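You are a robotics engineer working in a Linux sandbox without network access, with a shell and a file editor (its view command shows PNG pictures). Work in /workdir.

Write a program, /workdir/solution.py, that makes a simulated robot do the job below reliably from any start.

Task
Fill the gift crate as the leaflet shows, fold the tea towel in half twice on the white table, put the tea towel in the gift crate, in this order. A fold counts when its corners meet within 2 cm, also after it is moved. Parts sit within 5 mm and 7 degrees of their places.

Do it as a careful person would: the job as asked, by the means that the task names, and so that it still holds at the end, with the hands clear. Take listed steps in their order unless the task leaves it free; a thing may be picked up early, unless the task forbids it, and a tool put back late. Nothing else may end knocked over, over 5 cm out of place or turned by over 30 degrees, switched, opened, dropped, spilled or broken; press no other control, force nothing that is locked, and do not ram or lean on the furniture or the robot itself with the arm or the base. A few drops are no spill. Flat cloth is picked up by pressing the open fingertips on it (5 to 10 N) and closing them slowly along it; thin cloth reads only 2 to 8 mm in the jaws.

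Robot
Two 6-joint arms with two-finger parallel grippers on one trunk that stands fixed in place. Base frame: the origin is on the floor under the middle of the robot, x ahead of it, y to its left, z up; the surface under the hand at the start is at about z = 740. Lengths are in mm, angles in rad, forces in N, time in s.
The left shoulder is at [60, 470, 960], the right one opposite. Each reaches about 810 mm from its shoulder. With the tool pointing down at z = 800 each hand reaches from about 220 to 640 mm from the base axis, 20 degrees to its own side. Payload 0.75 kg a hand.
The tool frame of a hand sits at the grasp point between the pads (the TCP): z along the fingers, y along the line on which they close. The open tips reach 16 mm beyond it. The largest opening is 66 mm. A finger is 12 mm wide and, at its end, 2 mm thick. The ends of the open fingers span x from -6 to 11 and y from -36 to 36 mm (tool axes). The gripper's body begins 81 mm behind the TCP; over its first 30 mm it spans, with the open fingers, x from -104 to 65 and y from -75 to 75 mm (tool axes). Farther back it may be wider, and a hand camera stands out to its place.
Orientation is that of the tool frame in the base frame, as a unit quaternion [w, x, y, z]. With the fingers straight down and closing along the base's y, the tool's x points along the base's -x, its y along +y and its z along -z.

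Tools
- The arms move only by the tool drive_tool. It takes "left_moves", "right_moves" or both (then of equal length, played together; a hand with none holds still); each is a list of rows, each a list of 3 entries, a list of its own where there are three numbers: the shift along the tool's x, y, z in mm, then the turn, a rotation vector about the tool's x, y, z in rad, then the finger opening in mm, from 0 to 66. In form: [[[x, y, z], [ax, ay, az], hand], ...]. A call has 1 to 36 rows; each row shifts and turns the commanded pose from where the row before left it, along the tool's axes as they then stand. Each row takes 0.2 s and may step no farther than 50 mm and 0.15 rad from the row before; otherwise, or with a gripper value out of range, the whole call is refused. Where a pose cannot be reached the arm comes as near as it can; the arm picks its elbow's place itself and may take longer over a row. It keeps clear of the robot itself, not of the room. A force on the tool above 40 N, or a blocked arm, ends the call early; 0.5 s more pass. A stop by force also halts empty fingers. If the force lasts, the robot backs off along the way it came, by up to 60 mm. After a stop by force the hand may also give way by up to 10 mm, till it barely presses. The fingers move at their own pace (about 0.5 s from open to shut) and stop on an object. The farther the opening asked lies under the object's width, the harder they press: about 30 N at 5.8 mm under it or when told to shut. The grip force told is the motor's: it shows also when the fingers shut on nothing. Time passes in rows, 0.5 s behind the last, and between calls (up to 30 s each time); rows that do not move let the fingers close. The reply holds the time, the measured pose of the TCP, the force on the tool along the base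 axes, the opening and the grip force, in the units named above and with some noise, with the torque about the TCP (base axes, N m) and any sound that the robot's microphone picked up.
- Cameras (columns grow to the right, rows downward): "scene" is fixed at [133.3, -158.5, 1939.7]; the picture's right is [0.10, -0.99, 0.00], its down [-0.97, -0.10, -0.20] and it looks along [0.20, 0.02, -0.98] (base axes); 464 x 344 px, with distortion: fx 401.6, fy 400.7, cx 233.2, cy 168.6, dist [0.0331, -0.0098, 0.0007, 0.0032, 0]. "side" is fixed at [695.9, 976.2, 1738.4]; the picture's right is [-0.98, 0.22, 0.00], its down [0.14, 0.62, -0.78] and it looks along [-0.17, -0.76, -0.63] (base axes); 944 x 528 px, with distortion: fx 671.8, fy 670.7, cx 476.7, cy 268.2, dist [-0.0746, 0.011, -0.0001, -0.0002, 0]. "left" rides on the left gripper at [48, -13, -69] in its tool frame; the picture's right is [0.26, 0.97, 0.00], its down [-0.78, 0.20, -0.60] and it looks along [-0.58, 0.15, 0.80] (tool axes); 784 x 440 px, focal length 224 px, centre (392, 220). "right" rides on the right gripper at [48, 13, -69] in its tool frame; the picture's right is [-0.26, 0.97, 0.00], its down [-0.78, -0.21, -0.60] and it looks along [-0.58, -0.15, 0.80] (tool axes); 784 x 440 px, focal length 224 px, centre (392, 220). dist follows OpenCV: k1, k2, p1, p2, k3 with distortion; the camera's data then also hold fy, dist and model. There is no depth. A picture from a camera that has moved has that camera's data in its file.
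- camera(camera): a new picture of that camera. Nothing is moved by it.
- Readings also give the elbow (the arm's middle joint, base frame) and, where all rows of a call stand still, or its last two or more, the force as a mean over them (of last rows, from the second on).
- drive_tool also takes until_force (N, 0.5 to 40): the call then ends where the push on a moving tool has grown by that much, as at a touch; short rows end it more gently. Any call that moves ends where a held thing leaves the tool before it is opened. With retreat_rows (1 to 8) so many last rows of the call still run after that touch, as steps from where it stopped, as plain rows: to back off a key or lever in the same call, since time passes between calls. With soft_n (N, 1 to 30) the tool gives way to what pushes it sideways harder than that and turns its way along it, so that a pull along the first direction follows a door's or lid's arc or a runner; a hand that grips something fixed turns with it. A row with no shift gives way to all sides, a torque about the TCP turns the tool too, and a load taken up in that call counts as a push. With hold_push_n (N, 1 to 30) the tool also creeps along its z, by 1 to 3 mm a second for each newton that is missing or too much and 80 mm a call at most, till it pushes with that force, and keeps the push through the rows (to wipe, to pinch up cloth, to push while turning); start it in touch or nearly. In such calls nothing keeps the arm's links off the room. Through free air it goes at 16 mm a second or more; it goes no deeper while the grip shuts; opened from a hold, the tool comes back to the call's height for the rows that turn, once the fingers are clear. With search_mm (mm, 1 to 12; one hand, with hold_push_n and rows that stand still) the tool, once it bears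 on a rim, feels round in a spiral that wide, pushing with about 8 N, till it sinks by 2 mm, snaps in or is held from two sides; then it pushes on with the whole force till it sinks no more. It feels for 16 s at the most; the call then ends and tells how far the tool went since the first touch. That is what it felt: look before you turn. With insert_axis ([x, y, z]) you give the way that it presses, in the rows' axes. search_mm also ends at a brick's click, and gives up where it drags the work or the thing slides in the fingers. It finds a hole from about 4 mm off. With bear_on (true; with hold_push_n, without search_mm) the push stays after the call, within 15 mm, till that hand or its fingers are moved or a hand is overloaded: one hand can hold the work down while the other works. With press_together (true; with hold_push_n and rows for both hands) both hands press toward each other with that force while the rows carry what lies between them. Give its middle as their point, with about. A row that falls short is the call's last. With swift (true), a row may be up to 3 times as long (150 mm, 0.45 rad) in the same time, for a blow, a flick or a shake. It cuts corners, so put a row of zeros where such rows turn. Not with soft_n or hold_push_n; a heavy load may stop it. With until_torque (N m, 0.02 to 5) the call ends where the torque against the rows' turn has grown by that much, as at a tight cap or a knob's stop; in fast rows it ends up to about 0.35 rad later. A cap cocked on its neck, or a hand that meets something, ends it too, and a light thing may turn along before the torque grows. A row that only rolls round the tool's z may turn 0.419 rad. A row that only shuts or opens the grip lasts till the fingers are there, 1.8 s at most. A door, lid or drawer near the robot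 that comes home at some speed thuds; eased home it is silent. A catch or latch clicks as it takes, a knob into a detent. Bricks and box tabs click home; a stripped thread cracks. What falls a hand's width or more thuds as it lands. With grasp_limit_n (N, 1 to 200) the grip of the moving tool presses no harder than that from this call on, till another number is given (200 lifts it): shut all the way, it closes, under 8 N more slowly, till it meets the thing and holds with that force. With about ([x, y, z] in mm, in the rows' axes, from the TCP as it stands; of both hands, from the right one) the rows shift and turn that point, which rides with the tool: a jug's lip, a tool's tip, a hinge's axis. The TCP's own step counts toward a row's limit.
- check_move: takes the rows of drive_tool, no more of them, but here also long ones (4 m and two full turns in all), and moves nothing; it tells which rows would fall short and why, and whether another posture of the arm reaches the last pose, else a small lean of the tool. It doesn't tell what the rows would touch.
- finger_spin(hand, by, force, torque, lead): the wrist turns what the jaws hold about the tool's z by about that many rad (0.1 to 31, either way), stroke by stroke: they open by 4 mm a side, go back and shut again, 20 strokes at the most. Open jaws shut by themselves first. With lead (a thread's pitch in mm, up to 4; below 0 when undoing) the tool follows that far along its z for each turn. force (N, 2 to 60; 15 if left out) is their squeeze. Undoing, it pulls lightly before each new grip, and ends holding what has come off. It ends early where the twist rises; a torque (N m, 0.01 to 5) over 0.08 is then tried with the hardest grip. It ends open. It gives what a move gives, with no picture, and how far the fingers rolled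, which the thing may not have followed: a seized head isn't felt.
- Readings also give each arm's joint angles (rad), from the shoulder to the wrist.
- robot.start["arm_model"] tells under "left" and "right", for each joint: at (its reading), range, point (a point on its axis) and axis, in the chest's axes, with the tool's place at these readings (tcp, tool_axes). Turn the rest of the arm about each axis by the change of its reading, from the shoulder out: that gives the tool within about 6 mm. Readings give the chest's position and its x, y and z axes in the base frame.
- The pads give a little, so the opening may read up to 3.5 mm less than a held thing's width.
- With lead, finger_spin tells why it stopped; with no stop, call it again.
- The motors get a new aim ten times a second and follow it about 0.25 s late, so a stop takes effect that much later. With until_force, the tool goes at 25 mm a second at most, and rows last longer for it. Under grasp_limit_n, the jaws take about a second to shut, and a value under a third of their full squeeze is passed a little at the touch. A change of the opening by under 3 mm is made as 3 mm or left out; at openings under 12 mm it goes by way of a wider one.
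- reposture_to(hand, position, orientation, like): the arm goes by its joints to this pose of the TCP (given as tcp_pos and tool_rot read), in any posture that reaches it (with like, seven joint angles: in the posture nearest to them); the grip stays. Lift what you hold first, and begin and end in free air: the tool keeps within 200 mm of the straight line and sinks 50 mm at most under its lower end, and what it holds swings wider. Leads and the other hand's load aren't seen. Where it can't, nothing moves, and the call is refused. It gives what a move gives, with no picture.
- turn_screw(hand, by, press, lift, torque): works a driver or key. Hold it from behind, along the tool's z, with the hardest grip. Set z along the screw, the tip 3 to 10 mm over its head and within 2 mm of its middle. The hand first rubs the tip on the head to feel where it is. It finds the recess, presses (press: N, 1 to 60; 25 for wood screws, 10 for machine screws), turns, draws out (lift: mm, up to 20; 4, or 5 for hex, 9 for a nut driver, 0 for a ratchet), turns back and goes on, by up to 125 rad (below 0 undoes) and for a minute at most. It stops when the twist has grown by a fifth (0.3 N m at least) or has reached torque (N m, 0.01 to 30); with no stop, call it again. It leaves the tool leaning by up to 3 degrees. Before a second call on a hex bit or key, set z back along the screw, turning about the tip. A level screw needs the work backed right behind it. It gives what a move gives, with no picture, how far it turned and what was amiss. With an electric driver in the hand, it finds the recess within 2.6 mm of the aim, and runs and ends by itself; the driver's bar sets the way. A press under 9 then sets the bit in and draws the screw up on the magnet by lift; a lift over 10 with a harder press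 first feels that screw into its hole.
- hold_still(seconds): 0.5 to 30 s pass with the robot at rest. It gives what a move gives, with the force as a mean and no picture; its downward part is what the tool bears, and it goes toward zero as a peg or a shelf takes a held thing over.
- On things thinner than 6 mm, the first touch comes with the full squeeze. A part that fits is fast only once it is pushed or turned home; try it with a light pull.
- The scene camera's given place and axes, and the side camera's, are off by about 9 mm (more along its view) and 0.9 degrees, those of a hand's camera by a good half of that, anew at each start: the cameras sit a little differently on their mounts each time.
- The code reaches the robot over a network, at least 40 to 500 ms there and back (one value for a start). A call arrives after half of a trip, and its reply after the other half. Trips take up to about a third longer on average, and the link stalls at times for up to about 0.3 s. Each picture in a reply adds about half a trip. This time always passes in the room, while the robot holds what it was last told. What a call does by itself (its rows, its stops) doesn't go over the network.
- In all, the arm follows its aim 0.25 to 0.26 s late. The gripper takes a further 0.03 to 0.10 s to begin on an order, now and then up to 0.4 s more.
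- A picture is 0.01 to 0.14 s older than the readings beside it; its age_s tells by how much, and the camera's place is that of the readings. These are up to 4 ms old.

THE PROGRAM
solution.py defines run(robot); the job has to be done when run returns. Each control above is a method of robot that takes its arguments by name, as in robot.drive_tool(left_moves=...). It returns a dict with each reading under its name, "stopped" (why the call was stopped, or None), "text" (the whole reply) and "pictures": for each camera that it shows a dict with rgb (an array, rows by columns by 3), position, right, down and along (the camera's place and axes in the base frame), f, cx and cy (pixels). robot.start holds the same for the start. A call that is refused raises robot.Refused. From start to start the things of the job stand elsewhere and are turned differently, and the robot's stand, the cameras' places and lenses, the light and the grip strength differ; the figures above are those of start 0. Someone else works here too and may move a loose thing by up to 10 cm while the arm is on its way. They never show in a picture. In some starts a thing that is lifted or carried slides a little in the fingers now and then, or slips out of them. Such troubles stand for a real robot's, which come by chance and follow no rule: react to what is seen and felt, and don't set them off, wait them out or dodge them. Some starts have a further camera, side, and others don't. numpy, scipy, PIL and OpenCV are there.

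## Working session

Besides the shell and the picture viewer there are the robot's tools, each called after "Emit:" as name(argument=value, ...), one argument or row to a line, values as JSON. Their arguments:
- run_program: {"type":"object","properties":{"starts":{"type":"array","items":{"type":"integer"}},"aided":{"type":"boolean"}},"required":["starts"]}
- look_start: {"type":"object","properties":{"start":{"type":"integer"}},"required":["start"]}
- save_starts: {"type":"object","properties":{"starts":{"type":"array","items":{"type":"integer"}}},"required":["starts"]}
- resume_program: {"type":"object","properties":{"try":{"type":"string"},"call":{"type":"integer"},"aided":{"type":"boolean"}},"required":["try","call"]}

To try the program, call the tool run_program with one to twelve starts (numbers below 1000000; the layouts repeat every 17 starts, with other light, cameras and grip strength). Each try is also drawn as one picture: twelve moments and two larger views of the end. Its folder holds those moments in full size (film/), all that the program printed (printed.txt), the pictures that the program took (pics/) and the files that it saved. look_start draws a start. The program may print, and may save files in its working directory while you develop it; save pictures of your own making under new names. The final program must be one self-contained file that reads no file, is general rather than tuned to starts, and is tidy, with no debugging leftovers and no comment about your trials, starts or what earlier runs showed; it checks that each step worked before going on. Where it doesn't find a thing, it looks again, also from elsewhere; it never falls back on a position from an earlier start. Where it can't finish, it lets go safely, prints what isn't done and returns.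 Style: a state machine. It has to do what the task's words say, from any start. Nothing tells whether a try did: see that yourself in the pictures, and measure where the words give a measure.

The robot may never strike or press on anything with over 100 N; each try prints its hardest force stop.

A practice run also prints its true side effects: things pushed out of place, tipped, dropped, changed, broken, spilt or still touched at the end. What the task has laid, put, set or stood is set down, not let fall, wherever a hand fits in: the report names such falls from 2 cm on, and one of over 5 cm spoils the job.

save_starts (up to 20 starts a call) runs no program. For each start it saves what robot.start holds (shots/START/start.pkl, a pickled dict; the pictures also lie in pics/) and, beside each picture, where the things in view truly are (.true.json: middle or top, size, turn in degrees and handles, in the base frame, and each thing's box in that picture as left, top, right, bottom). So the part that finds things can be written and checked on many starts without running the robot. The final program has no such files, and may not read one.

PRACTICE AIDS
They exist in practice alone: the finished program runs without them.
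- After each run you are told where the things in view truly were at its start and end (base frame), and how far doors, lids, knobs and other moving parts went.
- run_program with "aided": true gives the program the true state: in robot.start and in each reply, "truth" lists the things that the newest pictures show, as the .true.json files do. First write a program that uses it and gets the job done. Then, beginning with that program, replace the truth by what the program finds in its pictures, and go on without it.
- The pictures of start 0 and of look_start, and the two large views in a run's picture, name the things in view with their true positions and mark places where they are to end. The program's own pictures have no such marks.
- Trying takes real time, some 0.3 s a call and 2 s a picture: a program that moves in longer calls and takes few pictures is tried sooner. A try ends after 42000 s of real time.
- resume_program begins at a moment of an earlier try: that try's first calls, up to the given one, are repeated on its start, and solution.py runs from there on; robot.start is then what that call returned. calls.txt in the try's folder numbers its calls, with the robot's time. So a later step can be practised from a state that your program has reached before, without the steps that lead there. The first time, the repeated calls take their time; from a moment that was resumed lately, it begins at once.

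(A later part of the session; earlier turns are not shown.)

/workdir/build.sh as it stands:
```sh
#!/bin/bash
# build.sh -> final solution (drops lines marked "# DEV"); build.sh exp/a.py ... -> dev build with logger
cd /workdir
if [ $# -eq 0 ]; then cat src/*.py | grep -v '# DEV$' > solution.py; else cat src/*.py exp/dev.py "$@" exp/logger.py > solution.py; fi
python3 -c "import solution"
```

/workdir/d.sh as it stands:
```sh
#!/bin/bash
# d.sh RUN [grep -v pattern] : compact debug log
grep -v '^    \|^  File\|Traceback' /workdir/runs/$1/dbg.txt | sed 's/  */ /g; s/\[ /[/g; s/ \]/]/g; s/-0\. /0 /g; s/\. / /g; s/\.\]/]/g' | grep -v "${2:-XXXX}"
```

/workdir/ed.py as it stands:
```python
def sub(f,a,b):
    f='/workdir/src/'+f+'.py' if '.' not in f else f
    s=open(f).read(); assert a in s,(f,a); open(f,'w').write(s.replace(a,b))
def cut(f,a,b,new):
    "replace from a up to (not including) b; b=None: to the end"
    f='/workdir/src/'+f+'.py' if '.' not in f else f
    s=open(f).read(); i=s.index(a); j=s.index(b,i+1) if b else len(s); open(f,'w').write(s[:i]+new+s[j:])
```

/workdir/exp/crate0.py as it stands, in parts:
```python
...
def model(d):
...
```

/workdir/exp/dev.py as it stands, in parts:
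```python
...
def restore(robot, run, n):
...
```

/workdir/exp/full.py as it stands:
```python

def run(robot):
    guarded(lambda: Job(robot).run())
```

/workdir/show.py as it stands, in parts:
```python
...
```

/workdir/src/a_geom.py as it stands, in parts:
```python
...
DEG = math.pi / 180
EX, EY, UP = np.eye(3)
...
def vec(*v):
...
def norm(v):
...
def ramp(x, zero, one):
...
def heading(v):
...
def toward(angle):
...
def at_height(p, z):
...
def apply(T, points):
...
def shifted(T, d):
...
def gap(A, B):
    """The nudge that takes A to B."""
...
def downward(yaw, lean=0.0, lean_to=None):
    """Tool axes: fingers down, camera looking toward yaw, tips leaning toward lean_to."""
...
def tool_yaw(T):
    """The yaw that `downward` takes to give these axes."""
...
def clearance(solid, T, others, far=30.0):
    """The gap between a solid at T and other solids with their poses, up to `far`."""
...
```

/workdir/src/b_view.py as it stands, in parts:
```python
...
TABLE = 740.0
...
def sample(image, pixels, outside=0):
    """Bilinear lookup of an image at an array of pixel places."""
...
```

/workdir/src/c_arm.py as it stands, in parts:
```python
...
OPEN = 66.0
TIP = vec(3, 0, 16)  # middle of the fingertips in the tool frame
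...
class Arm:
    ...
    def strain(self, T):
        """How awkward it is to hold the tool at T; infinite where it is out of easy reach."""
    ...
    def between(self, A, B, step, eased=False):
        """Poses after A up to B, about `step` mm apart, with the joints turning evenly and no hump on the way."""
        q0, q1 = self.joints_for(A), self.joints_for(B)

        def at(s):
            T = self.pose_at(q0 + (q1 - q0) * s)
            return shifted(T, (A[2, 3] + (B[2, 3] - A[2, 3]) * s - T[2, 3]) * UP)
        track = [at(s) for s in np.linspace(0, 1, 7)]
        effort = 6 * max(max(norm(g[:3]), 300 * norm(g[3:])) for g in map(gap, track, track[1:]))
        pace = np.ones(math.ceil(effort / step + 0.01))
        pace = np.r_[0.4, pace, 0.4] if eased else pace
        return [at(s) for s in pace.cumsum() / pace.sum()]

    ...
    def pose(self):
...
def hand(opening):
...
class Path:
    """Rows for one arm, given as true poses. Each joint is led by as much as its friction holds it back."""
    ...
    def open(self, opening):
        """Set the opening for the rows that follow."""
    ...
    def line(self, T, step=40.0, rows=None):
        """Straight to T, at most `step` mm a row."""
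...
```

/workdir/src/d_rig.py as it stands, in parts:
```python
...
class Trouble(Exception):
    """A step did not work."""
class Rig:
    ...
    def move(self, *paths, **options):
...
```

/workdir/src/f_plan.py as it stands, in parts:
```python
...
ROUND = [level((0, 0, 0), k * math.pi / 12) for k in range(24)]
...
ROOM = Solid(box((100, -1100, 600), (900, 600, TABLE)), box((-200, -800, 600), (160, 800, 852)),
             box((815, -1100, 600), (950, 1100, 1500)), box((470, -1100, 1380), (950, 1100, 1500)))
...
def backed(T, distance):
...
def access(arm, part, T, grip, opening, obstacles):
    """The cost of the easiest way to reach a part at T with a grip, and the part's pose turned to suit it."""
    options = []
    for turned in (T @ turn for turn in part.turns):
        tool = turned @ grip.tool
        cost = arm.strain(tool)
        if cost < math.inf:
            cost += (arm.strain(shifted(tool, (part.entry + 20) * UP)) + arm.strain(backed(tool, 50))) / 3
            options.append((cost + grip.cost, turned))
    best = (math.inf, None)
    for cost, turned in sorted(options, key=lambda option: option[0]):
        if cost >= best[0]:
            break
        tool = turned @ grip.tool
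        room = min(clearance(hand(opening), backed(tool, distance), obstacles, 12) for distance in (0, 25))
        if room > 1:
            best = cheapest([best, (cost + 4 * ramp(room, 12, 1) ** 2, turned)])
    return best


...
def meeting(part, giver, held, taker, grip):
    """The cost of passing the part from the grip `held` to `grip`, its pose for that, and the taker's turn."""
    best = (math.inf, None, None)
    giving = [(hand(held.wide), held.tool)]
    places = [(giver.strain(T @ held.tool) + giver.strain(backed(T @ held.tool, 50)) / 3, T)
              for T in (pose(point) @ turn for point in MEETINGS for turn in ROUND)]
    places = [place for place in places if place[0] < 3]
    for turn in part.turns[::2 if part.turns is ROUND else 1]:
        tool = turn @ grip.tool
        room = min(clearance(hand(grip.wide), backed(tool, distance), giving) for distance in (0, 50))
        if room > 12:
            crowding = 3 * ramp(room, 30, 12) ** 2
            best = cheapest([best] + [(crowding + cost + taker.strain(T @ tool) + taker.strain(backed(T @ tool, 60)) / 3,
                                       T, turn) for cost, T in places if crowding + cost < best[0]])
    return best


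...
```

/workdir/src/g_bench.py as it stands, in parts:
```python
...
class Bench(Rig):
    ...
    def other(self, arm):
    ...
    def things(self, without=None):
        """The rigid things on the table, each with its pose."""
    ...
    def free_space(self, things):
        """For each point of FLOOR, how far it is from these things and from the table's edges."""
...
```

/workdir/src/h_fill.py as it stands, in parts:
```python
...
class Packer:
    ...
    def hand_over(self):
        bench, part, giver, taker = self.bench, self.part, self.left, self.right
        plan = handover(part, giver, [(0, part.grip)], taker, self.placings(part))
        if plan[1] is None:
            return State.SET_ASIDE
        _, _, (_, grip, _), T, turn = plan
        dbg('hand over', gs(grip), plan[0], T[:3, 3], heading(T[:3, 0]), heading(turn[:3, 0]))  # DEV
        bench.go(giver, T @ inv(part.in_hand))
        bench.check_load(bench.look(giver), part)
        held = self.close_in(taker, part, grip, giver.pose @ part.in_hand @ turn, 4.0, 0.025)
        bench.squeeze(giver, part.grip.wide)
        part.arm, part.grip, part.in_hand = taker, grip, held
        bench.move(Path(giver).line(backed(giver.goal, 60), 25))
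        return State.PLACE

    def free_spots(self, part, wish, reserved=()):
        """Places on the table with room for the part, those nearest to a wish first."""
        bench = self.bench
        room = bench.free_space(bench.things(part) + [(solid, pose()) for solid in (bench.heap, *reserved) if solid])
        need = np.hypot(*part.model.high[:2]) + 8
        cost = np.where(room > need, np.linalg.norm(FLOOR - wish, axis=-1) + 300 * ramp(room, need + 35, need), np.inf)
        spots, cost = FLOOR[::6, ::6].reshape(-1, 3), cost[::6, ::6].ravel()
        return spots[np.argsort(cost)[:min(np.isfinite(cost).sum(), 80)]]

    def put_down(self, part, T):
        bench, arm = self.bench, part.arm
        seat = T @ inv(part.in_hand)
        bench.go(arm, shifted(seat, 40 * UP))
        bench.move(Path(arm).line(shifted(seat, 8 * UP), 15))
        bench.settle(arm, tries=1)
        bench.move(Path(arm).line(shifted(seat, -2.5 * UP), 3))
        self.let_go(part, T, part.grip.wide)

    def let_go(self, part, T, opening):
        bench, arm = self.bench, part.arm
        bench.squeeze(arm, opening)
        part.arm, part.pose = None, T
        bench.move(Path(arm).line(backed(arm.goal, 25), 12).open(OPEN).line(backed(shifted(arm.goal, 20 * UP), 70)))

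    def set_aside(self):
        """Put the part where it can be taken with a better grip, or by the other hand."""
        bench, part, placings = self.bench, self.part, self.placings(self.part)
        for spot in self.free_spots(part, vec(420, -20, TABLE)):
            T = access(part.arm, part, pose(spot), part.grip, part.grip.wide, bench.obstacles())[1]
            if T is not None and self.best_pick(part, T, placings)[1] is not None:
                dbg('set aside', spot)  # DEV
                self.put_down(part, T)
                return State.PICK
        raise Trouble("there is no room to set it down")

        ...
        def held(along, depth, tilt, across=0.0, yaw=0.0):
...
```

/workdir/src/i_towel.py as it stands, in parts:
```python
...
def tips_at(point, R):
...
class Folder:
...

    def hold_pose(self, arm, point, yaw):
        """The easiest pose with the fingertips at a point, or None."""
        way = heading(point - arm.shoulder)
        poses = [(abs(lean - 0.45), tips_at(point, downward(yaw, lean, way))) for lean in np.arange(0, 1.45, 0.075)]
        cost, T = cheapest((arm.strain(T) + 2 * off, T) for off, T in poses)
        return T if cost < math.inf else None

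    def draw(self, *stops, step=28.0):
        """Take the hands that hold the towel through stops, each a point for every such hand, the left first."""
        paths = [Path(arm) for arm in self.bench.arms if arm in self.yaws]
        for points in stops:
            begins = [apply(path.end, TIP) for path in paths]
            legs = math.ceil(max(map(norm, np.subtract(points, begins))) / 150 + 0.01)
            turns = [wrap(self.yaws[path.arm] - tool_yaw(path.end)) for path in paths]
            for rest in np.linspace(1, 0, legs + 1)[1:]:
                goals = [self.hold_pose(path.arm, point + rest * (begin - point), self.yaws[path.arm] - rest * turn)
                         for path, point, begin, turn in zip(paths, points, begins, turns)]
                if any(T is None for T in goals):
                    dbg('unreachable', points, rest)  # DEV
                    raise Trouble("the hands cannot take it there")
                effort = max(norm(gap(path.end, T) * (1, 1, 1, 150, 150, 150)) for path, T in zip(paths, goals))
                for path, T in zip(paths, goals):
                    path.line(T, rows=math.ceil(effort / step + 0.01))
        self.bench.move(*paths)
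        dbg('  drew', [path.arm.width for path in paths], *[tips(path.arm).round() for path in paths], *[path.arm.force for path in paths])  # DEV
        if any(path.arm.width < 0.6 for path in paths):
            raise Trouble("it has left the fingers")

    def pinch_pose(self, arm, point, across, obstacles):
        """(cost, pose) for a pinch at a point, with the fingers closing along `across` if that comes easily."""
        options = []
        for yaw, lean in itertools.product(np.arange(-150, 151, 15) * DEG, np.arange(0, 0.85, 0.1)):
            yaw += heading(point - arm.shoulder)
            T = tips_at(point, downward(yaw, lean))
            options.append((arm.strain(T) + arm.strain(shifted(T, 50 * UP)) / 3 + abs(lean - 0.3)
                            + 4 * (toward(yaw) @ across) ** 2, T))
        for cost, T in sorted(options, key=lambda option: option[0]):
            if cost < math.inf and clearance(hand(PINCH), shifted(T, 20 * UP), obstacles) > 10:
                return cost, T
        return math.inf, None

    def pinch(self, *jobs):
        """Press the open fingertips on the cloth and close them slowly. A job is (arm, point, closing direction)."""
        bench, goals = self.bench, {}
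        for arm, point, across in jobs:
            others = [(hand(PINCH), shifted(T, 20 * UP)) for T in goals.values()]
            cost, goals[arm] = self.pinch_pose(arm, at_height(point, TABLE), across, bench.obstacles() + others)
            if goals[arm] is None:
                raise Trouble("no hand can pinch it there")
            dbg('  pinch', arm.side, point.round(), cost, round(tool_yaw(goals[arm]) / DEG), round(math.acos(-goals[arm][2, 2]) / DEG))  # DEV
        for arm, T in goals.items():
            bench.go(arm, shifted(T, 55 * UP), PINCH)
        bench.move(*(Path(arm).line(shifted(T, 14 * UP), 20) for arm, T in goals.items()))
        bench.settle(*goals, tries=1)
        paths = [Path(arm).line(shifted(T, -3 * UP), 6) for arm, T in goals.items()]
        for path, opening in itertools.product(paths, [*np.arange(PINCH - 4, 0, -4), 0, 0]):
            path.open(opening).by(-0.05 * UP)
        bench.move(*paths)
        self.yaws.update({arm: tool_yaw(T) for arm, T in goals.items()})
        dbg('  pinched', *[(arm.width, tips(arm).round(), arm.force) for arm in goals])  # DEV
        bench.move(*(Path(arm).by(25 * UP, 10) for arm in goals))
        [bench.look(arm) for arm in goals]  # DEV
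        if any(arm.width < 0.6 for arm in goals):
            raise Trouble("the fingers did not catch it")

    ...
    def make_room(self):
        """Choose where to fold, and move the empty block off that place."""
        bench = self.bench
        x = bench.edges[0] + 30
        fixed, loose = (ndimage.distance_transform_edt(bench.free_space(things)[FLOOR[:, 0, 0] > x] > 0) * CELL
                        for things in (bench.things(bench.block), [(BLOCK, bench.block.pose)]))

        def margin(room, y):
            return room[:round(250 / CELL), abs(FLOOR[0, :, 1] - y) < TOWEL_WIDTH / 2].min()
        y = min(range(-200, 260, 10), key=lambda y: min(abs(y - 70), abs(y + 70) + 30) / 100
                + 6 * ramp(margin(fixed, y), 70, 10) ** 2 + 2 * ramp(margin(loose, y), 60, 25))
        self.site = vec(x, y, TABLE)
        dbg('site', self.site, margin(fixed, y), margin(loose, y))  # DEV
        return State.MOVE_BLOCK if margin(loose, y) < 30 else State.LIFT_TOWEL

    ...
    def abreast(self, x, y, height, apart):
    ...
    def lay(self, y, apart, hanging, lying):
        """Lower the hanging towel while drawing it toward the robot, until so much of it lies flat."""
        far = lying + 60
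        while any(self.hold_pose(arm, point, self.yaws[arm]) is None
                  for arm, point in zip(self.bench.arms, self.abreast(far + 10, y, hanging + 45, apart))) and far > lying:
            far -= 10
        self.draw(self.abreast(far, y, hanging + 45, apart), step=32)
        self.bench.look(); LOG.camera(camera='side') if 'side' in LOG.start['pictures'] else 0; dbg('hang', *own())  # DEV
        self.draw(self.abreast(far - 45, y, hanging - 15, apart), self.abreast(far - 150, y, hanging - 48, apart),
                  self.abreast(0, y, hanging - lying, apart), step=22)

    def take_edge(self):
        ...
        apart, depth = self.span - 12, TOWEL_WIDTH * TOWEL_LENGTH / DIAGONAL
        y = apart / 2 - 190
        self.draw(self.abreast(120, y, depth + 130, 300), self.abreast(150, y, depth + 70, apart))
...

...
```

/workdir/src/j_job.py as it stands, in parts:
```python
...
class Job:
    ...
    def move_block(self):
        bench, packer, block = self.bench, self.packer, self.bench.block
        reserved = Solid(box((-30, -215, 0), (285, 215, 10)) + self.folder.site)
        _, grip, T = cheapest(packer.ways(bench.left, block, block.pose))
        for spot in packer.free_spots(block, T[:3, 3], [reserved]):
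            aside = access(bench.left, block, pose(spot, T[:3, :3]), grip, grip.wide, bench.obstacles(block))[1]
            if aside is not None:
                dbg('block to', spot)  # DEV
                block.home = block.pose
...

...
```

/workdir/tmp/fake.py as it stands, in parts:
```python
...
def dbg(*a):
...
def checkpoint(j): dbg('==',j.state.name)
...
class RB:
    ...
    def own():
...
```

```bash
cd /workdir && python3 - <<'E'
from ed import *
sub('f_plan','''        room = min(clearance(hand(opening), backed(tool, distance), obstacles, 12) for distance in (0, 25))
''','''        room = min(clearance(hand(width), backed(tool, distance), obstacles, 12)
                   for width, distance in ((opening, 0), (opening, 25), (OPEN, 65)))
''')
sub('f_plan','''        room = min(clearance(hand(grip.wide), backed(tool, distance), giving) for distance in (0, 50))
''','''        room = min(clearance(hand(grip.wide), backed(tool, coming), [(hand(held.wide), backed(held.tool, leaving))])
                   for coming, leaving in ((50, 0), (0, 0), (0, 25), (0, 50)))
''')
sub('f_plan','    giving = [(hand(held.wide), held.tool)]\n','')
sub('h_fill','backed(giver.goal, 60)','backed(giver.goal, 50)')
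cut('h_fill','    def free_spots','    def put_down','''    def free_places(self, part, attitude, wish, reserved=None):
        """Poses on the table with room for the part in an attitude, those nearest to a wish first."""
        bench = self.bench
        room = bench.free_space(bench.things(part) + [(solid, pose()) for solid in (bench.heap, reserved) if solid])
        spots, space = FLOOR[::6, ::6].reshape(-1, 3), room[::6, ::6].ravel()
        cost = np.linalg.norm(spots - wish, axis=1) + 300 * ramp(space, 75, 30) + 1e4 * (space < 30)
        for spot, turn in itertools.product(spots[np.argsort(cost)[:120]], ROUND[:12:3]):
            T = pose(spot) @ turn @ attitude
            if sample(room, (apply(T, part.model.points) - FLOOR[0, 0])[:, 1::-1] / CELL).min() > 8:
                yield T

''')
sub('h_fill','''        for spot in self.free_spots(part, vec(420, -20, TABLE)):
            T = access(part.arm, part, pose(spot), part''','''        for place in self.free_places(part, pose(), vec(420, -20, TABLE)):
            T = access(part.arm, part, place, part''')
sub('h_fill',"dbg('set aside', spot)","dbg('set aside', T[:3, 3])")
sub('j_job','''        for spot in packer.free_spots(block, T[:3, 3], [reserved]):
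            aside = access(bench.left, block, pose(spot, T[:3, :3]), grip''','''        for place in packer.free_places(block, pose(R=T[:3, :3]), T[:3, 3], reserved):
            aside = access(bench.left, block, place, grip''')
sub('j_job',"dbg('block to', spot)","dbg('block to', aside[:3, 3])")
sub('j_job','(-30, -215, 0), (285, 215, 10)','(-30, -200, 0), (280, 200, 10)')
cut('i_towel','    def hold_pose','    def draw','''    def hold_poses(self, arm, point, yaw, before):
        """(cost, pose) for the ways to hold the fingertips at a point."""
        way = heading(point - arm.shoulder)
        for lean, aside, turn in itertools.product(np.arange(0, 1.45, 0.12), (0, -0.5, 0.5), (0, -0.4, 0.4)):
            T = tips_at(point, downward(yaw + turn, lean, way + aside))
            yield arm.strain(T) + abs(lean - 0.45) + abs(aside) + 3 * abs(turn) + norm(gap(before, T)[3:]), T

    def pinch_poses(self, arm, point, across):
        """(cost, pose) for the ways to pinch at a point; the fingers close on a level line, best along `across`."""
        for yaw, lean in itertools.product(np.arange(-150, 151, 15) * DEG, np.arange(0, 1.0, 0.12)):
            yaw += heading(point - arm.shoulder)
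            T = tips_at(at_height(point, TABLE), downward(yaw, lean))
            yield (arm.strain(T) + arm.strain(shifted(T, 50 * UP)) / 3 + abs(lean - 0.3)
                   + 4 * (toward(yaw) @ across) ** 2), T

    def choose(self, *offers):
        """One pose from each hand's offers: the cheapest that keep clear of the room and of each other."""
        obstacles = [(ROOM, pose(-20 * UP))] + self.bench.things()
        ranked = [sorted((option for option in offer if option[0] < math.inf), key=lambda option: option[0])
                  for offer in offers]
        clear = [itertools.islice((option for option in options if clearance(hand(PINCH), option[1], obstacles, 9) > 8), 25)
                 for options in ranked]
        for choice in sorted(itertools.product(*clear), key=lambda choice: sum(cost for cost, _ in choice)):
            first, *others = poses = [T for _, T in choice]
            if clearance(hand(PINCH), first, [(hand(PINCH), T) for T in others]) > 24:
                return poses
        raise Trouble("the hands cannot get there")

''')
cut('i_towel','                goals = [self.hold_pose(','                effort =','''                goals = self.choose(*(self.hold_poses(path.arm, point + rest * (begin - point),
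                                                      self.yaws[path.arm] - rest * turn, path.end)
                                      for path, point, begin, turn in zip(paths, points, begins, turns)))
''')
cut('i_towel','    def pinch_pose(self','    def pinch(self','')
cut('i_towel','        bench, goals = self.bench, {}','        for arm, T in goals.items():\n            bench.go','''        bench = self.bench
        goals = dict(zip([job[0] for job in jobs], self.choose(*(self.pinch_poses(*job) for job in jobs))))
        dbg('  pinch', *[(arm.side, apply(T, TIP).round(), round(tool_yaw(T) / DEG), round(math.acos(-T[2, 2]) / DEG)) for arm, T in goals.items()])  # DEV
''')
cut('i_towel','        far = lying + 60\n','        self.draw(self.abreast(far, y, hanging + 45','''        far = lying + 60
        while max(norm((point - arm.shoulder)[:2]) for arm, point in zip(self.bench.arms, self.abreast(far, y, 0, apart))) > 700:
            far -= 10
''')
cut('i_towel','        y = min(range(-200','        self.site = vec','''
        def cost(y):
            stretch = norm(self.left.shoulder[:2] - (x + TOWEL_LENGTH / 2, abs(y) - TOWEL_WIDTH / 2))
            return (abs(y - 30) / 150 + 4 * ramp(stretch, 660, 740) ** 2
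                    + 6 * ramp(margin(fixed, y), 70, 10) ** 2 + 2 * ramp(margin(loose, y), 60, 25))
        y = min(range(-200, 260, 10), key=cost)
''')
E
(python3 tmp/fake.py  0 1 2 3 4 5 6 7 > tmp/f1.txt 2>&1 &  python3 tmp/fake.py  8 9 10 11 12 13 14 15 16 > tmp/f2.txt 2>&1; wait); cat tmp/f1.txt tmp/f2.txt | cut -c1-100 | tr '\n' ';' | sed 's/  */ /g; s/\.[0-9]\{5,\}//g'
```

```text
 site [ 250. -120. 740.] 68 198.0;0 DONE sim 370 cpu 20; site [300. 100. 740.] 44 51.0; TROUBLE TAKE_EDGE the hands cannot get there;1 GIVE_UP sim 265 cpu 13; site [300. 60. 740.] 36 60.0;2 DONE sim 363 cpu 17; site [300. 110. 740.] 123.0 84.0;3 DONE sim 364 cpu 18; site [250. 90. 740.] 72.0 90.0;4 DONE sim 365 cpu 18; site [250. 160. 740.] 54.0 0.0; block to [640. 364. 740.];5 DONE sim 387 cpu 26; set aside [424. -14. 740.]; HIT PLACE -1 yellow jar; HIT PLACE 0 yellow jar; HIT PLACE 0 green jar; HIT PLACE 0 green jar; site [300. 100. 740.] 141.0 66.0;6 DONE sim 396 cpu 15; site [300. 140. 740.] 63.0 0.0; TROUBLE SECOND_FOLD the hands cannot get there;7 GIVE_UP sim 356 cpu 18; site [250. 40. 740.] 57.0 51.0;8 DONE sim 366 cpu 19; site [250. 70. 740.] 120.0 63.0;9 DONE sim 372 cpu 18; HIT PICK -1 spoon; HIT PICK -1 spoon; HIT HAND_OVER -1 spoon; site [250. 40. 740.] 123.0 66.0;10 DONE sim 369 cpu 19; set aside [424. 4. 740.]; site [300. 130. 740.] 42.0 51.0; TROUBLE TAKE_EDGE the hands cannot get there;11 GIVE_UP sim 287 cpu 17; site [250. 60. 740.] 30.0 54.0;12 DONE sim 368 cpu 20; site [250. 70. 740.] 72 114.0;13 DONE sim 364 cpu 16; site [300. 50. 740.] 63.0 60.0;14 DONE sim 354 cpu 18; set aside [532. 58. 740.]; site [250. 190. 740.] 72 0.0; block to [586. 274. 740.];15 DONE sim 416 cpu 22; site [250. 70. 740.] 63 0.0; block to [406. 328. 740.];16 DONE sim 385 cpu 22;
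```

```bash
cd /workdir && python3 - <<'E'
from ed import *
sub('i_towel','y = apart / 2 - 190','y = apart / 2 - 145')
sub('j_job','(-30, -200, 0), (280, 200, 10)','(-30, -180, 0), (280, 180, 10)')
sub('h_fill','FLOOR[::6, ::6].reshape(-1, 3), room[::6, ::6]','FLOOR[::4, ::4].reshape(-1, 3), room[::4, ::4]')
sub('h_fill','1e4 * (space < 30)','1e4 * (space < 26)')
sub('h_fill','.min() > 8:','.min() > 5:')
sub('h_fill','[:120]','[:240]')
sub('h_fill','''        bench.move(Path(arm).line(backed(arm.goal, 25), 12).open(OPEN).line(backed(shifted(arm.goal, 20 * UP), 70)))''','''        away = [backed(shifted(arm.goal, rise * UP), distance) for rise, distance in ((0, 25), (12, 50), (20, 70))]
        bench.move(Path(arm).line(away[0], 12).line(away[1]).open(OPEN).line(away[2]))''')
E
(python3 tmp/fake.py -t 1 7 5 > tmp/f1.txt 2>&1 &  python3 tmp/fake.py -t 11 15 16 > tmp/f2.txt 2>&1; wait); cat tmp/f1.txt tmp/f2.txt | cut -c1-100 | tr '\n' ';' | sed 's/  */ /g; s/\.[0-9]\{5,\}//g'; ./build.sh exp/full.py
```

```text
 site [300. 100. 740.] 44 51.0;1 DONE sim 145 cpu 9; site [300. 140. 740.] 63.0 0.0; TROUBLE SECOND_FOLD the hands cannot get there;7 GIVE_UP sim 132 cpu 10; site [250. 160. 740.] 54.0 0.0; block to [586. 376. 740.];5 DONE sim 161 cpu 9; site [300. 130. 740.] 42.0 51.0;11 DONE sim 144 cpu 10; site [250. 190. 740.] 72 0.0; block to [586. 268. 740.];15 DONE sim 161 cpu 9; site [250. 70. 740.] 63 0.0; block to [418. 328. 740.];16 DONE sim 159 cpu 9;
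```

Emit:
run_program(
  starts=[19,20,21,25,26,27,30,31],
  aided=true,
)

```text
start 19: the program ran to its end; ended at 118 s after 82 calls; force stops 0; side effects: gift jar0 is still touched; picture: runs/010_start19/film.png
truly, at the start (base frame, mm): gift crate middle [435.0, -332.0, 760.0], turned -92.0 degrees; crate divider middle [410.0, 299.0, 767.0], turned 166.0 degrees; rhubarb sauce jar middle [612.0, -161.0, 768.0], turned -90.0 degrees; chia jam jar middle [381.0, -137.0, 768.0], turned 86.0 degrees; maple syrup jar middle [727.0, -328.0, 768.0], turned -139.0 degrees; chutney jar middle [628.0, -305.0, 768.0], turned 34.0 degrees; jam spoon middle [595.0, 250.0, 804.0], turned -78.0 degrees; syrup dipper middle [607.0, 195.0, 800.0], turned -78.0 degrees; tea towel middle [454.0, 45.0, 759.0], its own corners [[575.0, 42.0, 741.0], [488.0, 91.0, 741.0], [310.0, -2.0, 742.0], [419.0, 27.0, 758.0]], 20% lying open; white table top [580.0, -50.0, 740.0], turned 90.0 degrees; gift crate top [405.0, -331.0, 746.0], turned 88.0 degrees; slotted block middle [410.0, 299.0, 749.0], turned -104.0 degrees; spoon holder middle [601.0, 223.0, 760.0], turned -78.0 degrees; gift crate leaflet middle [770.0, 111.0, 873.0], turned -90.0 degrees
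truly, at the end (base frame, mm): gift crate middle [432.0, -331.0, 760.0], turned -91.0 degrees; crate divider middle [434.0, -262.0, 767.0], turned 179.0 degrees; rhubarb sauce jar middle [363.0, -234.0, 881.0], turned -30.0 degrees; chia jam jar middle [381.0, -137.0, 768.0], turned 86.0 degrees; maple syrup jar middle [727.0, -328.0, 768.0], turned -139.0 degrees; chutney jar middle [628.0, -305.0, 768.0], turned 34.0 degrees; jam spoon middle [595.0, 250.0, 804.0], turned -78.0 degrees; syrup dipper middle [607.0, 195.0, 800.0], turned -78.0 degrees; tea towel middle [454.0, 45.0, 759.0], its own corners [[575.0, 42.0, 741.0], [488.0, 91.0, 741.0], [310.0, -2.0, 742.0], [419.0, 27.0, 758.0]], 20% lying open; white table top [580.0, -50.0, 740.0], turned 90.0 degrees; gift crate top [402.0, -331.0, 746.0], turned 89.0 degrees
began 16:06:54
KeyError(<<run_path>.Crate object at 0x7f0dd33fd010>)
ended 16:13:07 real 373 cpu 12 sim 117.6

start 20: the program ran to its end; ended at 126 s after 100 calls; force stops 0; side effects: none; picture: runs/010_start20/film.png
truly, at the start (base frame, mm): gift crate middle [482.0, -356.0, 760.0], turned -179.0 degrees; crate divider middle [405.0, 380.0, 767.0], turned -158.0 degrees; rhubarb sauce jar middle [506.0, -117.0, 768.0], turned 51.0 degrees; chia jam jar middle [358.0, -37.0, 768.0], turned -5.0 degrees; maple syrup jar middle [689.0, -253.0, 768.0], turned -65.0 degrees; chutney jar middle [554.0, 69.0, 768.0], turned 144.0 degrees; jam spoon middle [693.0, 426.0, 804.0], turned -64.0 degrees; syrup dipper middle [717.0, 376.0, 800.0], turned -64.0 degrees; tea towel middle [418.0, 170.0, 759.0], its own corners [[531.0, 177.0, 741.0], [452.0, 222.0, 741.0], [290.0, 106.0, 741.0], [380.0, 194.0, 776.0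]], 19% lying open; white table top [580.0, 50.0, 740.0], turned 90.0 degrees; gift crate top [482.0, -325.0, 746.0], turned 1.0 degrees; slotted block middle [405.0, 380.0, 749.0], turned -68.0 degrees
truly, at the end (base frame, mm): gift crate middle [482.0, -356.0, 760.0], turned -179.0 degrees; crate divider middle [482.0, -424.0, 767.0], turned 1.0 degrees; rhubarb sauce jar middle [551.0, -455.0, 774.0], turned 98.0 degrees; chia jam jar middle [311.0, -93.0, 768.0], turned -7.0 degrees; maple syrup jar middle [689.0, -253.0, 768.0], turned -65.0 degrees; chutney jar middle [554.0, 69.0, 768.0], turned 144.0 degrees; jam spoon middle [693.0, 426.0, 804.0], turned -64.0 degrees; syrup dipper middle [717.0, 376.0, 800.0], turned -64.0 degrees; tea towel middle [418.0, 170.0, 759.0], its own corners [[531.0, 177.0, 741.0], [452.0, 222.0, 741.0], [290.0, 106.0, 741.0], [380.0, 194.0, 776.0]], 19% lying open; white table top [580.0, 50.0, 740.0], turned 90.0 degrees; gift crate top [481.0, -326.0, 746.0], turned 1.0 degrees; slotted block middle [405.0, 380.0, 749.0], turned -68.0 degrees; gift crate leaflet middle [768.0, 121.0, 873.0], turned -90.0 degrees
began 16:06:54
RuntimeError('lost')
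ended 16:13:24 real 390 cpu 14 sim 126.1

start 21: the program ran to its end; ended at 160 s after 125 calls; force stops 0; side effects: gift jar1 is still touched; picture: runs/010_start21/film.png
truly, at the start (base frame, mm): gift crate middle [423.0, -270.0, 760.0], turned 93.0 degrees; crate divider middle [378.0, 354.0, 767.0], turned -173.0 degrees; rhubarb sauce jar middle [657.0, -268.0, 768.0], turned 170.0 degrees; chia jam jar middle [475.0, 32.0, 768.0], turned 152.0 degrees; maple syrup jar middle [675.0, -358.0, 768.0], turned -170.0 degrees; chutney jar middle [425.0, -54.0, 768.0], turned -148.0 degrees; jam spoon middle [593.0, 372.0, 804.0], turned -85.0 degrees; syrup dipper middle [598.0, 316.0, 800.0], turned -85.0 degrees; tea towel middle [384.0, 94.0, 760.0], its own corners [[495.0, 97.0, 741.0], [427.0, 143.0, 741.0], [238.0, 52.0, 741.0], [362.0, 95.0, 777.0]], 20% lying open; white table top [530.0, 0.0, 740.0], turned 90.0 degrees; gift crate top [453.0, -268.0, 746.0], turned -87.0 degrees; slotted block middle [378.0, 354.0, 749.0], turned -83.0 degrees
truly, at the end (base frame, mm): gift crate middle [423.0, -271.0, 760.0], turned 93.0 degrees; crate divider middle [355.0, -276.0, 767.0], turned 93.0 degrees; rhubarb sauce jar middle [328.0, -347.0, 774.0], turned -21.0 degrees; chia jam jar middle [320.0, -293.0, 884.0], turned 96.0 degrees; maple syrup jar middle [675.0, -358.0, 768.0], turned -170.0 degrees; chutney jar middle [425.0, -54.0, 768.0], turned -148.0 degrees; jam spoon middle [593.0, 372.0, 804.0], turned -85.0 degrees; syrup dipper middle [598.0, 316.0, 800.0], turned -85.0 degrees; tea towel middle [384.0, 94.0, 760.0], its own corners [[495.0, 97.0, 741.0], [427.0, 143.0, 741.0], [238.0, 52.0, 741.0],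 [362.0, 95.0, 777.0]], 20% lying open; white table top [530.0, 0.0, 740.0], turned 90.0 degrees; gift crate top [454.0, -270.0, 746.0], turned -87.0 degrees; slotted block middle [378.0, 354.0, 749.0], turned -83.0 degrees
truly, parts that move: door lever turns from 0 (shut) to 40 (open) degrees: -0 at the start, -0 to -0 on the way, -0 at the end
began 16:06:55
KeyError(<<run_path>.Crate object at 0x7f0986be5010>)
ended 16:14:44 real 469 cpu 16 sim 160.0

start 25: the program ran to its end; ended at 340 s after 243 calls; force stops 0; side effects: gift dipper is still touched; picture: runs/010_start25/film.png
truly, at the start (base frame, mm): gift crate middle [439.0, -323.0, 760.0], turned -102.0 degrees; crate divider middle [429.0, 268.0, 767.0], turned -168.0 degrees; rhubarb sauce jar middle [585.0, -68.0, 768.0], turned -98.0 degrees; chia jam jar middle [735.0, -274.0, 768.0], turned -9.0 degrees; maple syrup jar middle [658.0, -400.0, 768.0], turned -178.0 degrees; chutney jar middle [446.0, -74.0, 768.0], turned 105.0 degrees; jam spoon middle [613.0, 380.0, 804.0], turned -100.0 degrees; syrup dipper middle [603.0, 325.0, 800.0], turned -100.0 degrees; tea towel middle [423.0, 112.0, 761.0], its own corners [[527.0, 140.0, 741.0], [464.0, 181.0, 741.0], [304.0, 34.0, 741.0], [395.0, 124.0, 776.0]], 19% lying open; white table top [530.0, 0.0, 740.0], turned 90.0 degrees; gift crate top [410.0, -317.0, 746.0], turned 78.0 degrees; slotted block middle [429.0, 268.0, 749.0], turned -78.0 degrees; gift crate leaflet middle [734.0, 36.0, 873.0], turned -90.0 degrees
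truly, at the end (base frame, mm): gift crate middle [439.0, -326.0, 760.0], turned -102.0 degrees; crate divider middle [505.0, -341.0, 767.0], turned 78.0 degrees; rhubarb sauce jar middle [548.0, -280.0, 774.0], turned -138.0 degrees; chia jam jar middle [542.0, -333.0, 774.0], turned 99.0 degrees; maple syrup jar middle [527.0, -387.0, 774.0], turned -145.0 degrees; chutney jar middle [516.0, -443.0, 774.0], turned 3.0 degrees; jam spoon middle [547.0, -238.0, 798.0], turned -102.0 degrees; syrup dipper middle [573.0, -246.0, 883.0], turned 16.0 degrees; tea towel middle [423.0, 112.0, 761.0], its own corners [[527.0, 140.0, 741.0], [464.0, 181.0, 741.0], [304.0, 34.0, 741.0], [395.0, 124.0, 776.0]], 19% lying open; white table top [530.0, 0.0, 740.0], turned 90.0 degrees; gift crate top [409.0, -320.0, 746.0], turned 78.0 degrees; gift crate leaflet middle [734.0, 36.0, 873.0], turned -90.0 degrees
truly, parts that move: door lever turns from 0 (shut) to 40 (open) degrees: -0 at the start, -0 to -0 on the way, -0 at the end
began 16:06:53
KeyError(<<run_path>.Crate object at 0x7f18185e9010>)
ended 16:21:29 real 876 cpu 29 sim 339.8

start 26: the program ran to its end; ended at 101 s after 74 calls; force stops 0; side effects: none; picture: runs/010_start26/film.png
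truly, at the start (base frame, mm): gift crate middle [429.0, -356.0, 760.0], turned 98.0 degrees; crate divider middle [433.0, 318.0, 767.0], turned 156.0 degrees; rhubarb sauce jar middle [498.0, -66.0, 768.0], turned 117.0 degrees; chia jam jar middle [475.0, 9.0, 768.0], turned 92.0 degrees; maple syrup jar middle [684.0, -236.0, 768.0], turned -93.0 degrees; chutney jar middle [348.0, -92.0, 768.0], turned 125.0 degrees; jam spoon middle [580.0, 388.0, 804.0], turned -90.0 degrees; syrup dipper middle [580.0, 332.0, 800.0], turned -90.0 degrees; tea towel middle [370.0, 48.0, 760.0], its own corners [[502.0, 65.0, 741.0], [396.0, 92.0, 741.0], [247.0, -15.0, 741.0], [314.0, 88.0, 755.0]], 20% lying open; white table top [530.0, 0.0, 740.0], turned 90.0 degrees; gift crate top [459.0, -352.0, 746.0], turned -82.0 degrees; slotted block middle [433.0, 318.0, 749.0], turned -114.0 degrees; gift crate leaflet middle [724.0, 133.0, 873.0], turned -92.0 degrees
truly, at the end (base frame, mm): gift crate middle [431.0, -356.0, 760.0], turned 98.0 degrees; crate divider middle [421.0, -289.0, 781.0], turned 9.0 degrees; rhubarb sauce jar middle [498.0, -66.0, 768.0], turned 117.0 degrees; chia jam jar middle [475.0, 9.0, 768.0], turned 92.0 degrees; maple syrup jar middle [684.0, -236.0, 768.0], turned -93.0 degrees; chutney jar middle [348.0, -92.0, 768.0], turned 125.0 degrees; jam spoon middle [580.0, 388.0, 804.0], turned -90.0 degrees; syrup dipper middle [580.0, 332.0, 800.0], turned -90.0 degrees; tea towel middle [370.0, 48.0, 760.0], its own corners [[502.0, 65.0, 741.0], [396.0, 92.0, 741.0], [247.0, -15.0, 741.0], [314.0, 88.0, 755.0]], 20% lying open; white table top [530.0, 0.0, 740.0], turned 90.0 degrees; gift crate top [460.0, -352.0, 746.0], turned -82.0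 degrees
began 16:06:53
RuntimeError('lost')
ended 16:12:04 real 311 cpu 12 sim 101.1

start 27: the program ran to its end; ended at 324 s after 186 calls; force stops 0; side effects: none; picture: runs/010_start27/film.png
truly, at the start (base frame, mm): gift crate middle [416.0, -375.0, 760.0], turned 85.0 degrees; crate divider middle [442.0, 295.0, 767.0], turned -146.0 degrees; rhubarb sauce jar middle [467.0, -155.0, 768.0], turned -81.0 degrees; chia jam jar middle [671.0, -229.0, 768.0], turned 155.0 degrees; maple syrup jar middle [675.0, -331.0, 768.0], turned 62.0 degrees; chutney jar middle [493.0, -22.0, 768.0], turned -121.0 degrees; jam spoon middle [612.0, 395.0, 804.0], turned -112.0 degrees; syrup dipper middle [591.0, 343.0, 800.0], turned -112.0 degrees; tea towel middle [434.0, 98.0, 760.0], its own corners [[554.0, 112.0, 741.0], [461.0, 144.0, 741.0], [309.0, 22.0, 741.0], [399.0, 148.0, 776.0]], 20% lying open; white table top [530.0, 0.0, 740.0], turned 90.0 degrees; gift crate top [446.0, -378.0, 746.0], turned -95.0 degrees; slotted block middle [442.0, 295.0, 749.0], turned -56.0 degrees; gift crate leaflet middle [731.0, 70.0, 873.0], turned -86.0 degrees
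truly, at the end (base frame, mm): gift crate middle [415.0, -370.0, 760.0], turned 84.0 degrees; crate divider middle [386.0, -374.0, 766.0], turned -90.0 degrees; rhubarb sauce jar middle [334.0, -432.0, 774.0], turned -162.0 degrees; chia jam jar middle [314.0, -373.0, 774.0], turned 119.0 degrees; maple syrup jar middle [319.0, -319.0, 774.0], turned 11.0 degrees; chutney jar middle [326.0, -265.0, 774.0], turned 158.0 degrees; jam spoon middle [612.0, 395.0, 804.0], turned -112.0 degrees; syrup dipper middle [591.0, 343.0, 800.0], turned -112.0 degrees; tea towel middle [434.0, 98.0, 760.0], its own corners [[554.0, 112.0, 741.0], [461.0, 144.0, 741.0], [309.0, 22.0, 741.0], [399.0, 148.0, 776.0]], 20% lying open; white table top [530.0, 0.0, 740.0], turned 90.0 degrees; gift crate top [445.0, -373.0, 746.0], turned -96.0 degrees; spoon holder middle [601.0, 369.0, 760.0], turned -112.0 degrees; slotted block middle [442.0, 294.0, 749.0], turned -57.0 degrees; gift crate leaflet middle [731.0, 70.0, 873.0], turned -86.0 degrees
truly, parts that move: door lever turns from 0 (shut) to 40 (open) degrees: -0 at the start, -0 to -0 on the way, -0 at the end
began 16:07:30
RuntimeError('lost')
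ended 16:20:54 real 804 cpu 25 sim 323.7

start 30: the program ran to its end; ended at 118 s after 82 calls; force stops 0; side effects: gift jar0 is still touched; picture: runs/010_start30/film.png
truly, at the start (base frame, mm): gift crate middle [393.0, -295.0, 760.0], turned -89.0 degrees; crate divider middle [424.0, 367.0, 767.0], turned -159.0 degrees; rhubarb sauce jar middle [538.0, -62.0, 768.0], turned 179.0 degrees; chia jam jar middle [479.0, 17.0, 768.0], turned 3.0 degrees; maple syrup jar middle [713.0, -369.0, 768.0], turned 68.0 degrees; chutney jar middle [739.0, -213.0, 768.0], turned 16.0 degrees; jam spoon middle [600.0, 311.0, 804.0], turned -106.0 degrees; syrup dipper middle [585.0, 257.0, 800.0], turned -106.0 degrees; tea towel middle [423.0, 82.0, 760.0], its own corners [[538.0, 86.0, 741.0], [462.0, 132.0, 741.0], [279.0, 41.0, 741.0], [401.0, 100.0, 778.0]], 19% lying open; white table top [530.0, 0.0, 740.0], turned 90.0 degrees; gift crate top [363.0, -295.0, 746.0], turned 91.0 degrees
truly, at the end (base frame, mm): gift crate middle [395.0, -294.0, 760.0], turned -89.0 degrees; crate divider middle [393.0, -226.0, 767.0], turned 1.0 degrees; rhubarb sauce jar middle [324.0, -200.0, 882.0], turned -120.0 degrees; chia jam jar middle [479.0, 17.0, 768.0], turned 3.0 degrees; maple syrup jar middle [713.0, -369.0, 768.0], turned 68.0 degrees; chutney jar middle [739.0, -213.0, 768.0], turned 16.0 degrees; jam spoon middle [600.0, 311.0, 804.0], turned -106.0 degrees; syrup dipper middle [585.0, 257.0, 800.0], turned -106.0 degrees; tea towel middle [423.0, 82.0, 760.0], its own corners [[538.0, 86.0, 741.0], [462.0, 132.0, 741.0], [279.0, 41.0, 741.0], [401.0, 100.0, 778.0]], 19% lying open; white table top [530.0, 0.0, 740.0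], turned 90.0 degrees; gift crate top [364.0, -294.0, 746.0], turned 91.0 degrees
truly, parts that move: door lever turns from 0 (shut) to 40 (open) degrees: -0 at the start, -0 to -0 on the way, -0 at the end
began 16:07:32
KeyError(<<run_path>.Crate object at 0x7f8380885010>)
ended 16:13:22 real 351 cpu 13 sim 117.5

start 31: the program ran to its end; ended at 140 s after 81 calls; force stops 0; side effects: gift jar0 is still touched; picture: runs/010_start31/film.png
truly, at the start (base frame, mm): gift crate middle [438.0, -345.0, 760.0], turned -91.0 degrees; crate divider middle [473.0, 301.0, 767.0], turned -146.0 degrees; rhubarb sauce jar middle [656.0, -224.0, 768.0], turned -133.0 degrees; chia jam jar middle [421.0, -142.0, 768.0], turned -42.0 degrees; maple syrup jar middle [650.0, -388.0, 768.0], turned 104.0 degrees; chutney jar middle [541.0, -85.0, 768.0], turned -63.0 degrees; jam spoon middle [626.0, 259.0, 804.0], turned -87.0 degrees; syrup dipper middle [629.0, 203.0, 800.0], turned -87.0 degrees; tea towel middle [447.0, 62.0, 762.0], its own corners [[550.0, 89.0, 741.0], [457.0, 101.0, 741.0], [351.0, -19.0, 741.0], [388.0, 101.0, 753.0]], 18% lying open; white table top [580.0, -50.0, 740.0], turned 90.0 degrees; gift crate top [408.0, -344.0, 746.0], turned 89.0 degrees; slotted block middle [473.0, 301.0, 749.0], turned -56.0 degrees; spoon holder middle [627.0, 231.0, 760.0], turned -87.0 degrees
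truly, at the end (base frame, mm): gift crate middle [440.0, -344.0, 760.0], turned -92.0 degrees; crate divider middle [442.0, -277.0, 767.0], turned 179.0 degrees; rhubarb sauce jar middle [372.0, -248.0, 882.0], turned -60.0 degrees; chia jam jar middle [421.0, -142.0, 768.0], turned -42.0 degrees; maple syrup jar middle [650.0, -388.0, 768.0], turned 104.0 degrees; chutney jar middle [541.0, -85.0, 768.0], turned -63.0 degrees; jam spoon middle [626.0, 259.0, 804.0], turned -87.0 degrees; syrup dipper middle [629.0, 203.0, 800.0], turned -87.0 degrees; tea towel middle [447.0, 62.0, 762.0], its own corners [[550.0, 89.0, 741.0], [457.0, 101.0, 741.0], [351.0, -19.0, 741.0], [388.0, 101.0, 753.0]], 18% lying open; white table top [580.0, -50.0, 740.0], turned 90.0 degrees
began 16:06:54
KeyError(<<run_path>.Crate object at 0x7f8c8cbe9010>)
ended 16:13:44 real 410 cpu 13 sim 139.5
```

```bash
cd /workdir && for s in 19 20 21 25 26 27 30 31; do echo "-- $s"; ./d.sh 010_start$s 'rec \|   off\| off \|==' | grep -B1 'TROUBLE\|STOP' | grep -v '^--' | cut -c1-130| head -8;  ./d.sh 010_start$s | grep 'thread\|places' | cut -c1-200; done; python3 show.py 010_start19 3 0.65 76-77 010_start30 76-77 010_start25 237-238 010_start26 63-72:right 010_start27 180-182:left
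```

```text
-- 19
[75 112s] crate 83 0.34 [1.2 -0.5 -0.1 0 -0.1 0]
[75 112s] TROUBLE PLACE the crate is not where it was
[4 5s] places [-2.1 -8] [5.3 -6.3] [5.5 -11.7] [9.2 -5.7] [10.6 -9.3] [-1.9 -4.9] [-0.2 -4.2] [265 394] [680.63 105.31] [449.58 36.3 740]
[25 37s] places [-4.1 -1.5] [-2.2 -0.7] [-1.4 -4.1] [-0.9 -0.2] [0.9 -3] [-4.3 -0.4] [-3.5 0] [259 400] [676.12 109.51] [444.71 43.45 740]
[59 91s] thread 0.05 [0.2 -0.1 -1.7 -0.1 0 0.1] [4.5 0.9 -0.2] [-67 -69.2 24 89 1]
-- 20
[93 121s] sight purple jar 38 0.0 [0 0 -0.1 0 0 -0] err [46.2 50.8 -0.7 0 0.4 0]
[93 121s] TROUBLE PICK it is not where it was
[4 5s] places [11.2 -28.2] [-3.2 -29.6] [-0.2 -24.9] [-7.6 -35.4] [2.1 -30.6] [9.6 -36.3] [9.5 -36.9] [259 469] [680.09 85.71] [412.73 143.46 740]
[25 34s] places [2.8 -2.7] [1.1 -4.6] [1.3 -3.5] [0.2 -5] [1.6 -3.4] [2.6 -3.6] [3.7 -3.6] [265 496] [679.28 116.37] [409.8 167.78 740]
[58 82s] thread -0.68 [0.4 -0.3 -1.2 0.2 -0.1 -0] [8.4 0.6 0.4] [1.2 0 26 0 3]
-- 21
[118 156s] crate 86 0.42 [1.3 1.9 0.5 -0.1 0.1 0]
[118 156s] TROUBLE PLACE the crate is not where it was
[18 23s] places [-7.4 8.2] [-7.3 17] [-5.5 10.8] [-2.7 -7.3] [-4.2 10.7] [-10.4 9.2] [-9.8 9.4] [214 457] [620.41 57.08] [376.77 103.17 740]
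[39 51s] places [-3.1 2.3] [-0.3 5.1] [-0.6 2.5] [1.5 4.5] [0.2 1.6] [-4.4 3.6] [-3 4] [217 451] [627.5 48.36] [380.19 93.99 740]
[72 101s] thread -1.79 [0.4 1.5 1.3 0 0.2 0.3] [3.2 4.8 0.4] [-1.4 0.2 25 0 1]
-- 25
[236 334s] crate 82 0.37 [0.7 -0.1 0 0 0.2 -0]
[236 334s] TROUBLE PLACE the crate is not where it was
[4 5s] places [-2.6 -5.4] [-2.9 -8.1] [-1.9 -8.3] [-3.5 -7.6] [-1.9 -6.1] [-1 -4.4] [-1.8 -4.3] [211 445] [639.81 30.84] [416.3 103.5 740]
[25 39s] places [0.1 -2.6] [0.4 -4] [1.3 -4.3] [0.2 -3.9] [0.9 -3.1] [0.1 -1.7] [0.2 -1.8] [214 448] [642.02 34.84] [419.06 106.9 740]
[60 98s] thread 0.92 [-0.3 2.5 0.8 0.3 0 0.1] [5.5 0.6 0.2] [0.7 0.7 27 0 2]
-- 26
[67 96s] crate 99 0.4 [-0.1 0.5 0.2 -0.1 -0.2 -0.3]
[67 96s] TROUBLE CHECK_PART the crate is not where it was
[4 5s] places [-16.8 -2.8] [-11.3 -6.6] [-12.1 -6.1] [-7.9 -8.5] [-13.1 -8.2] [-16.1 -0.8] [-14.1 -0.8] [199 445] [621.54 133.65] [352.33 41.79 740]
[25 35s] places [-0.9 0.8] [-1.2 -1.1] [-0.8 -1.5] [-1.1 -2.8] [-1.6 -2] [-0.7 0.7] [0.4 0.7] [214 448] [633.16 136.26] [365.69 46.17 740]
[60 88s] thread -0.56 [-0.6 0 -1.3 -0.3 0.3 0.2] [-6.1 -2.6 1] [67.6 -68.4 23 -89 1]
-- 27
[179 314s] sight spoon 53 0.35 [2.2 -1.2 -0.7 0.8 0.6 -0.1] err [-1.6 -5.7 -2.1 0.3 1.2 0]
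[179 314s] TROUBLE PICK it is not where it was
[4 6s] places [2.2 -16.9] [3.8 -8.7] [1.4 -7.8] [2.5 -7.8] [3.3 -11.3] [-1 -15.8] [0 -16.1] [223 430] [639.51 52.26] [432.71 86.94 740]
[25 46s] places [-1.6 -4.9] [-1.4 -3.5] [-2 -3.5] [-1.4 -4.4] [-1.2 -4.4] [-2.8 -4.4] [-1.8 -4.7] [217 442] [637.29 59.53] [427.02 95.35 740]
[59 117s] thread 2.05 [0.4 1.9 0.6 0 0.3 0.3] [3.3 2.5 0.7] [-8.1 -0.5 22 1 6]
-- 30
[75 112s] crate 72 0.29 [1.7 0.5 -0.8 -0.1 -0.3 -0.1]
[75 112s] TROUBLE PLACE the crate is not where it was
[4 5s] places [-12.4 -2.7] [-12.7 -2.7] [-10.9 -3] [-12.8 -1.1] [-12.4 -1.5] [-11.9 -2.3] [-12 -2.2] [205 445] [635.24 73.95] [404.96 78.81 740]
[25 39s] places [-3.2 -2] [-2.1 -1.5] [-0.8 -2] [-0.7 -0.9] [-0.8 -0.6] [-1.5 -0.6] [-1.4 -0.6] [214 448] [645.45 75.16] [415.2 79.31 740]
[59 92s] thread 0.29 [2.3 -0.4 -3.3 0 0.5 -0.1] [5.5 2.7 0.7] [-67 -69 26 -89 2]
-- 31
[74 132s] crate 79 0.35 [2.4 2.1 0.3 -0.1 -0.2 0.1]
[74 132s] TROUBLE PLACE the crate is not where it was
[4 6s] places [8.7 -0.7] [3.2 -1.9] [4.7 -0.2] [3 -1.5] [5.1 -1.2] [7.1 -2.1] [7.6 -1.9] [271 397] [701.22 66.55] [451.32 64.9 740]
[25 44s] places [-0.5 -0] [-1.5 -0.6] [-0.9 -0.6] [-0.6 -0.7] [-0.9 -0.3] [-1.1 0.1] [-0.6 0.2] [265 397] [694.63 68.57] [443.49 65.54 740]
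[58 107s] thread -0.02 [0.9 -1.1 -0.6 0.2 -0.1 0] [6.6 1.6 0.1] [-67 -69.3 24 -89 1]
```

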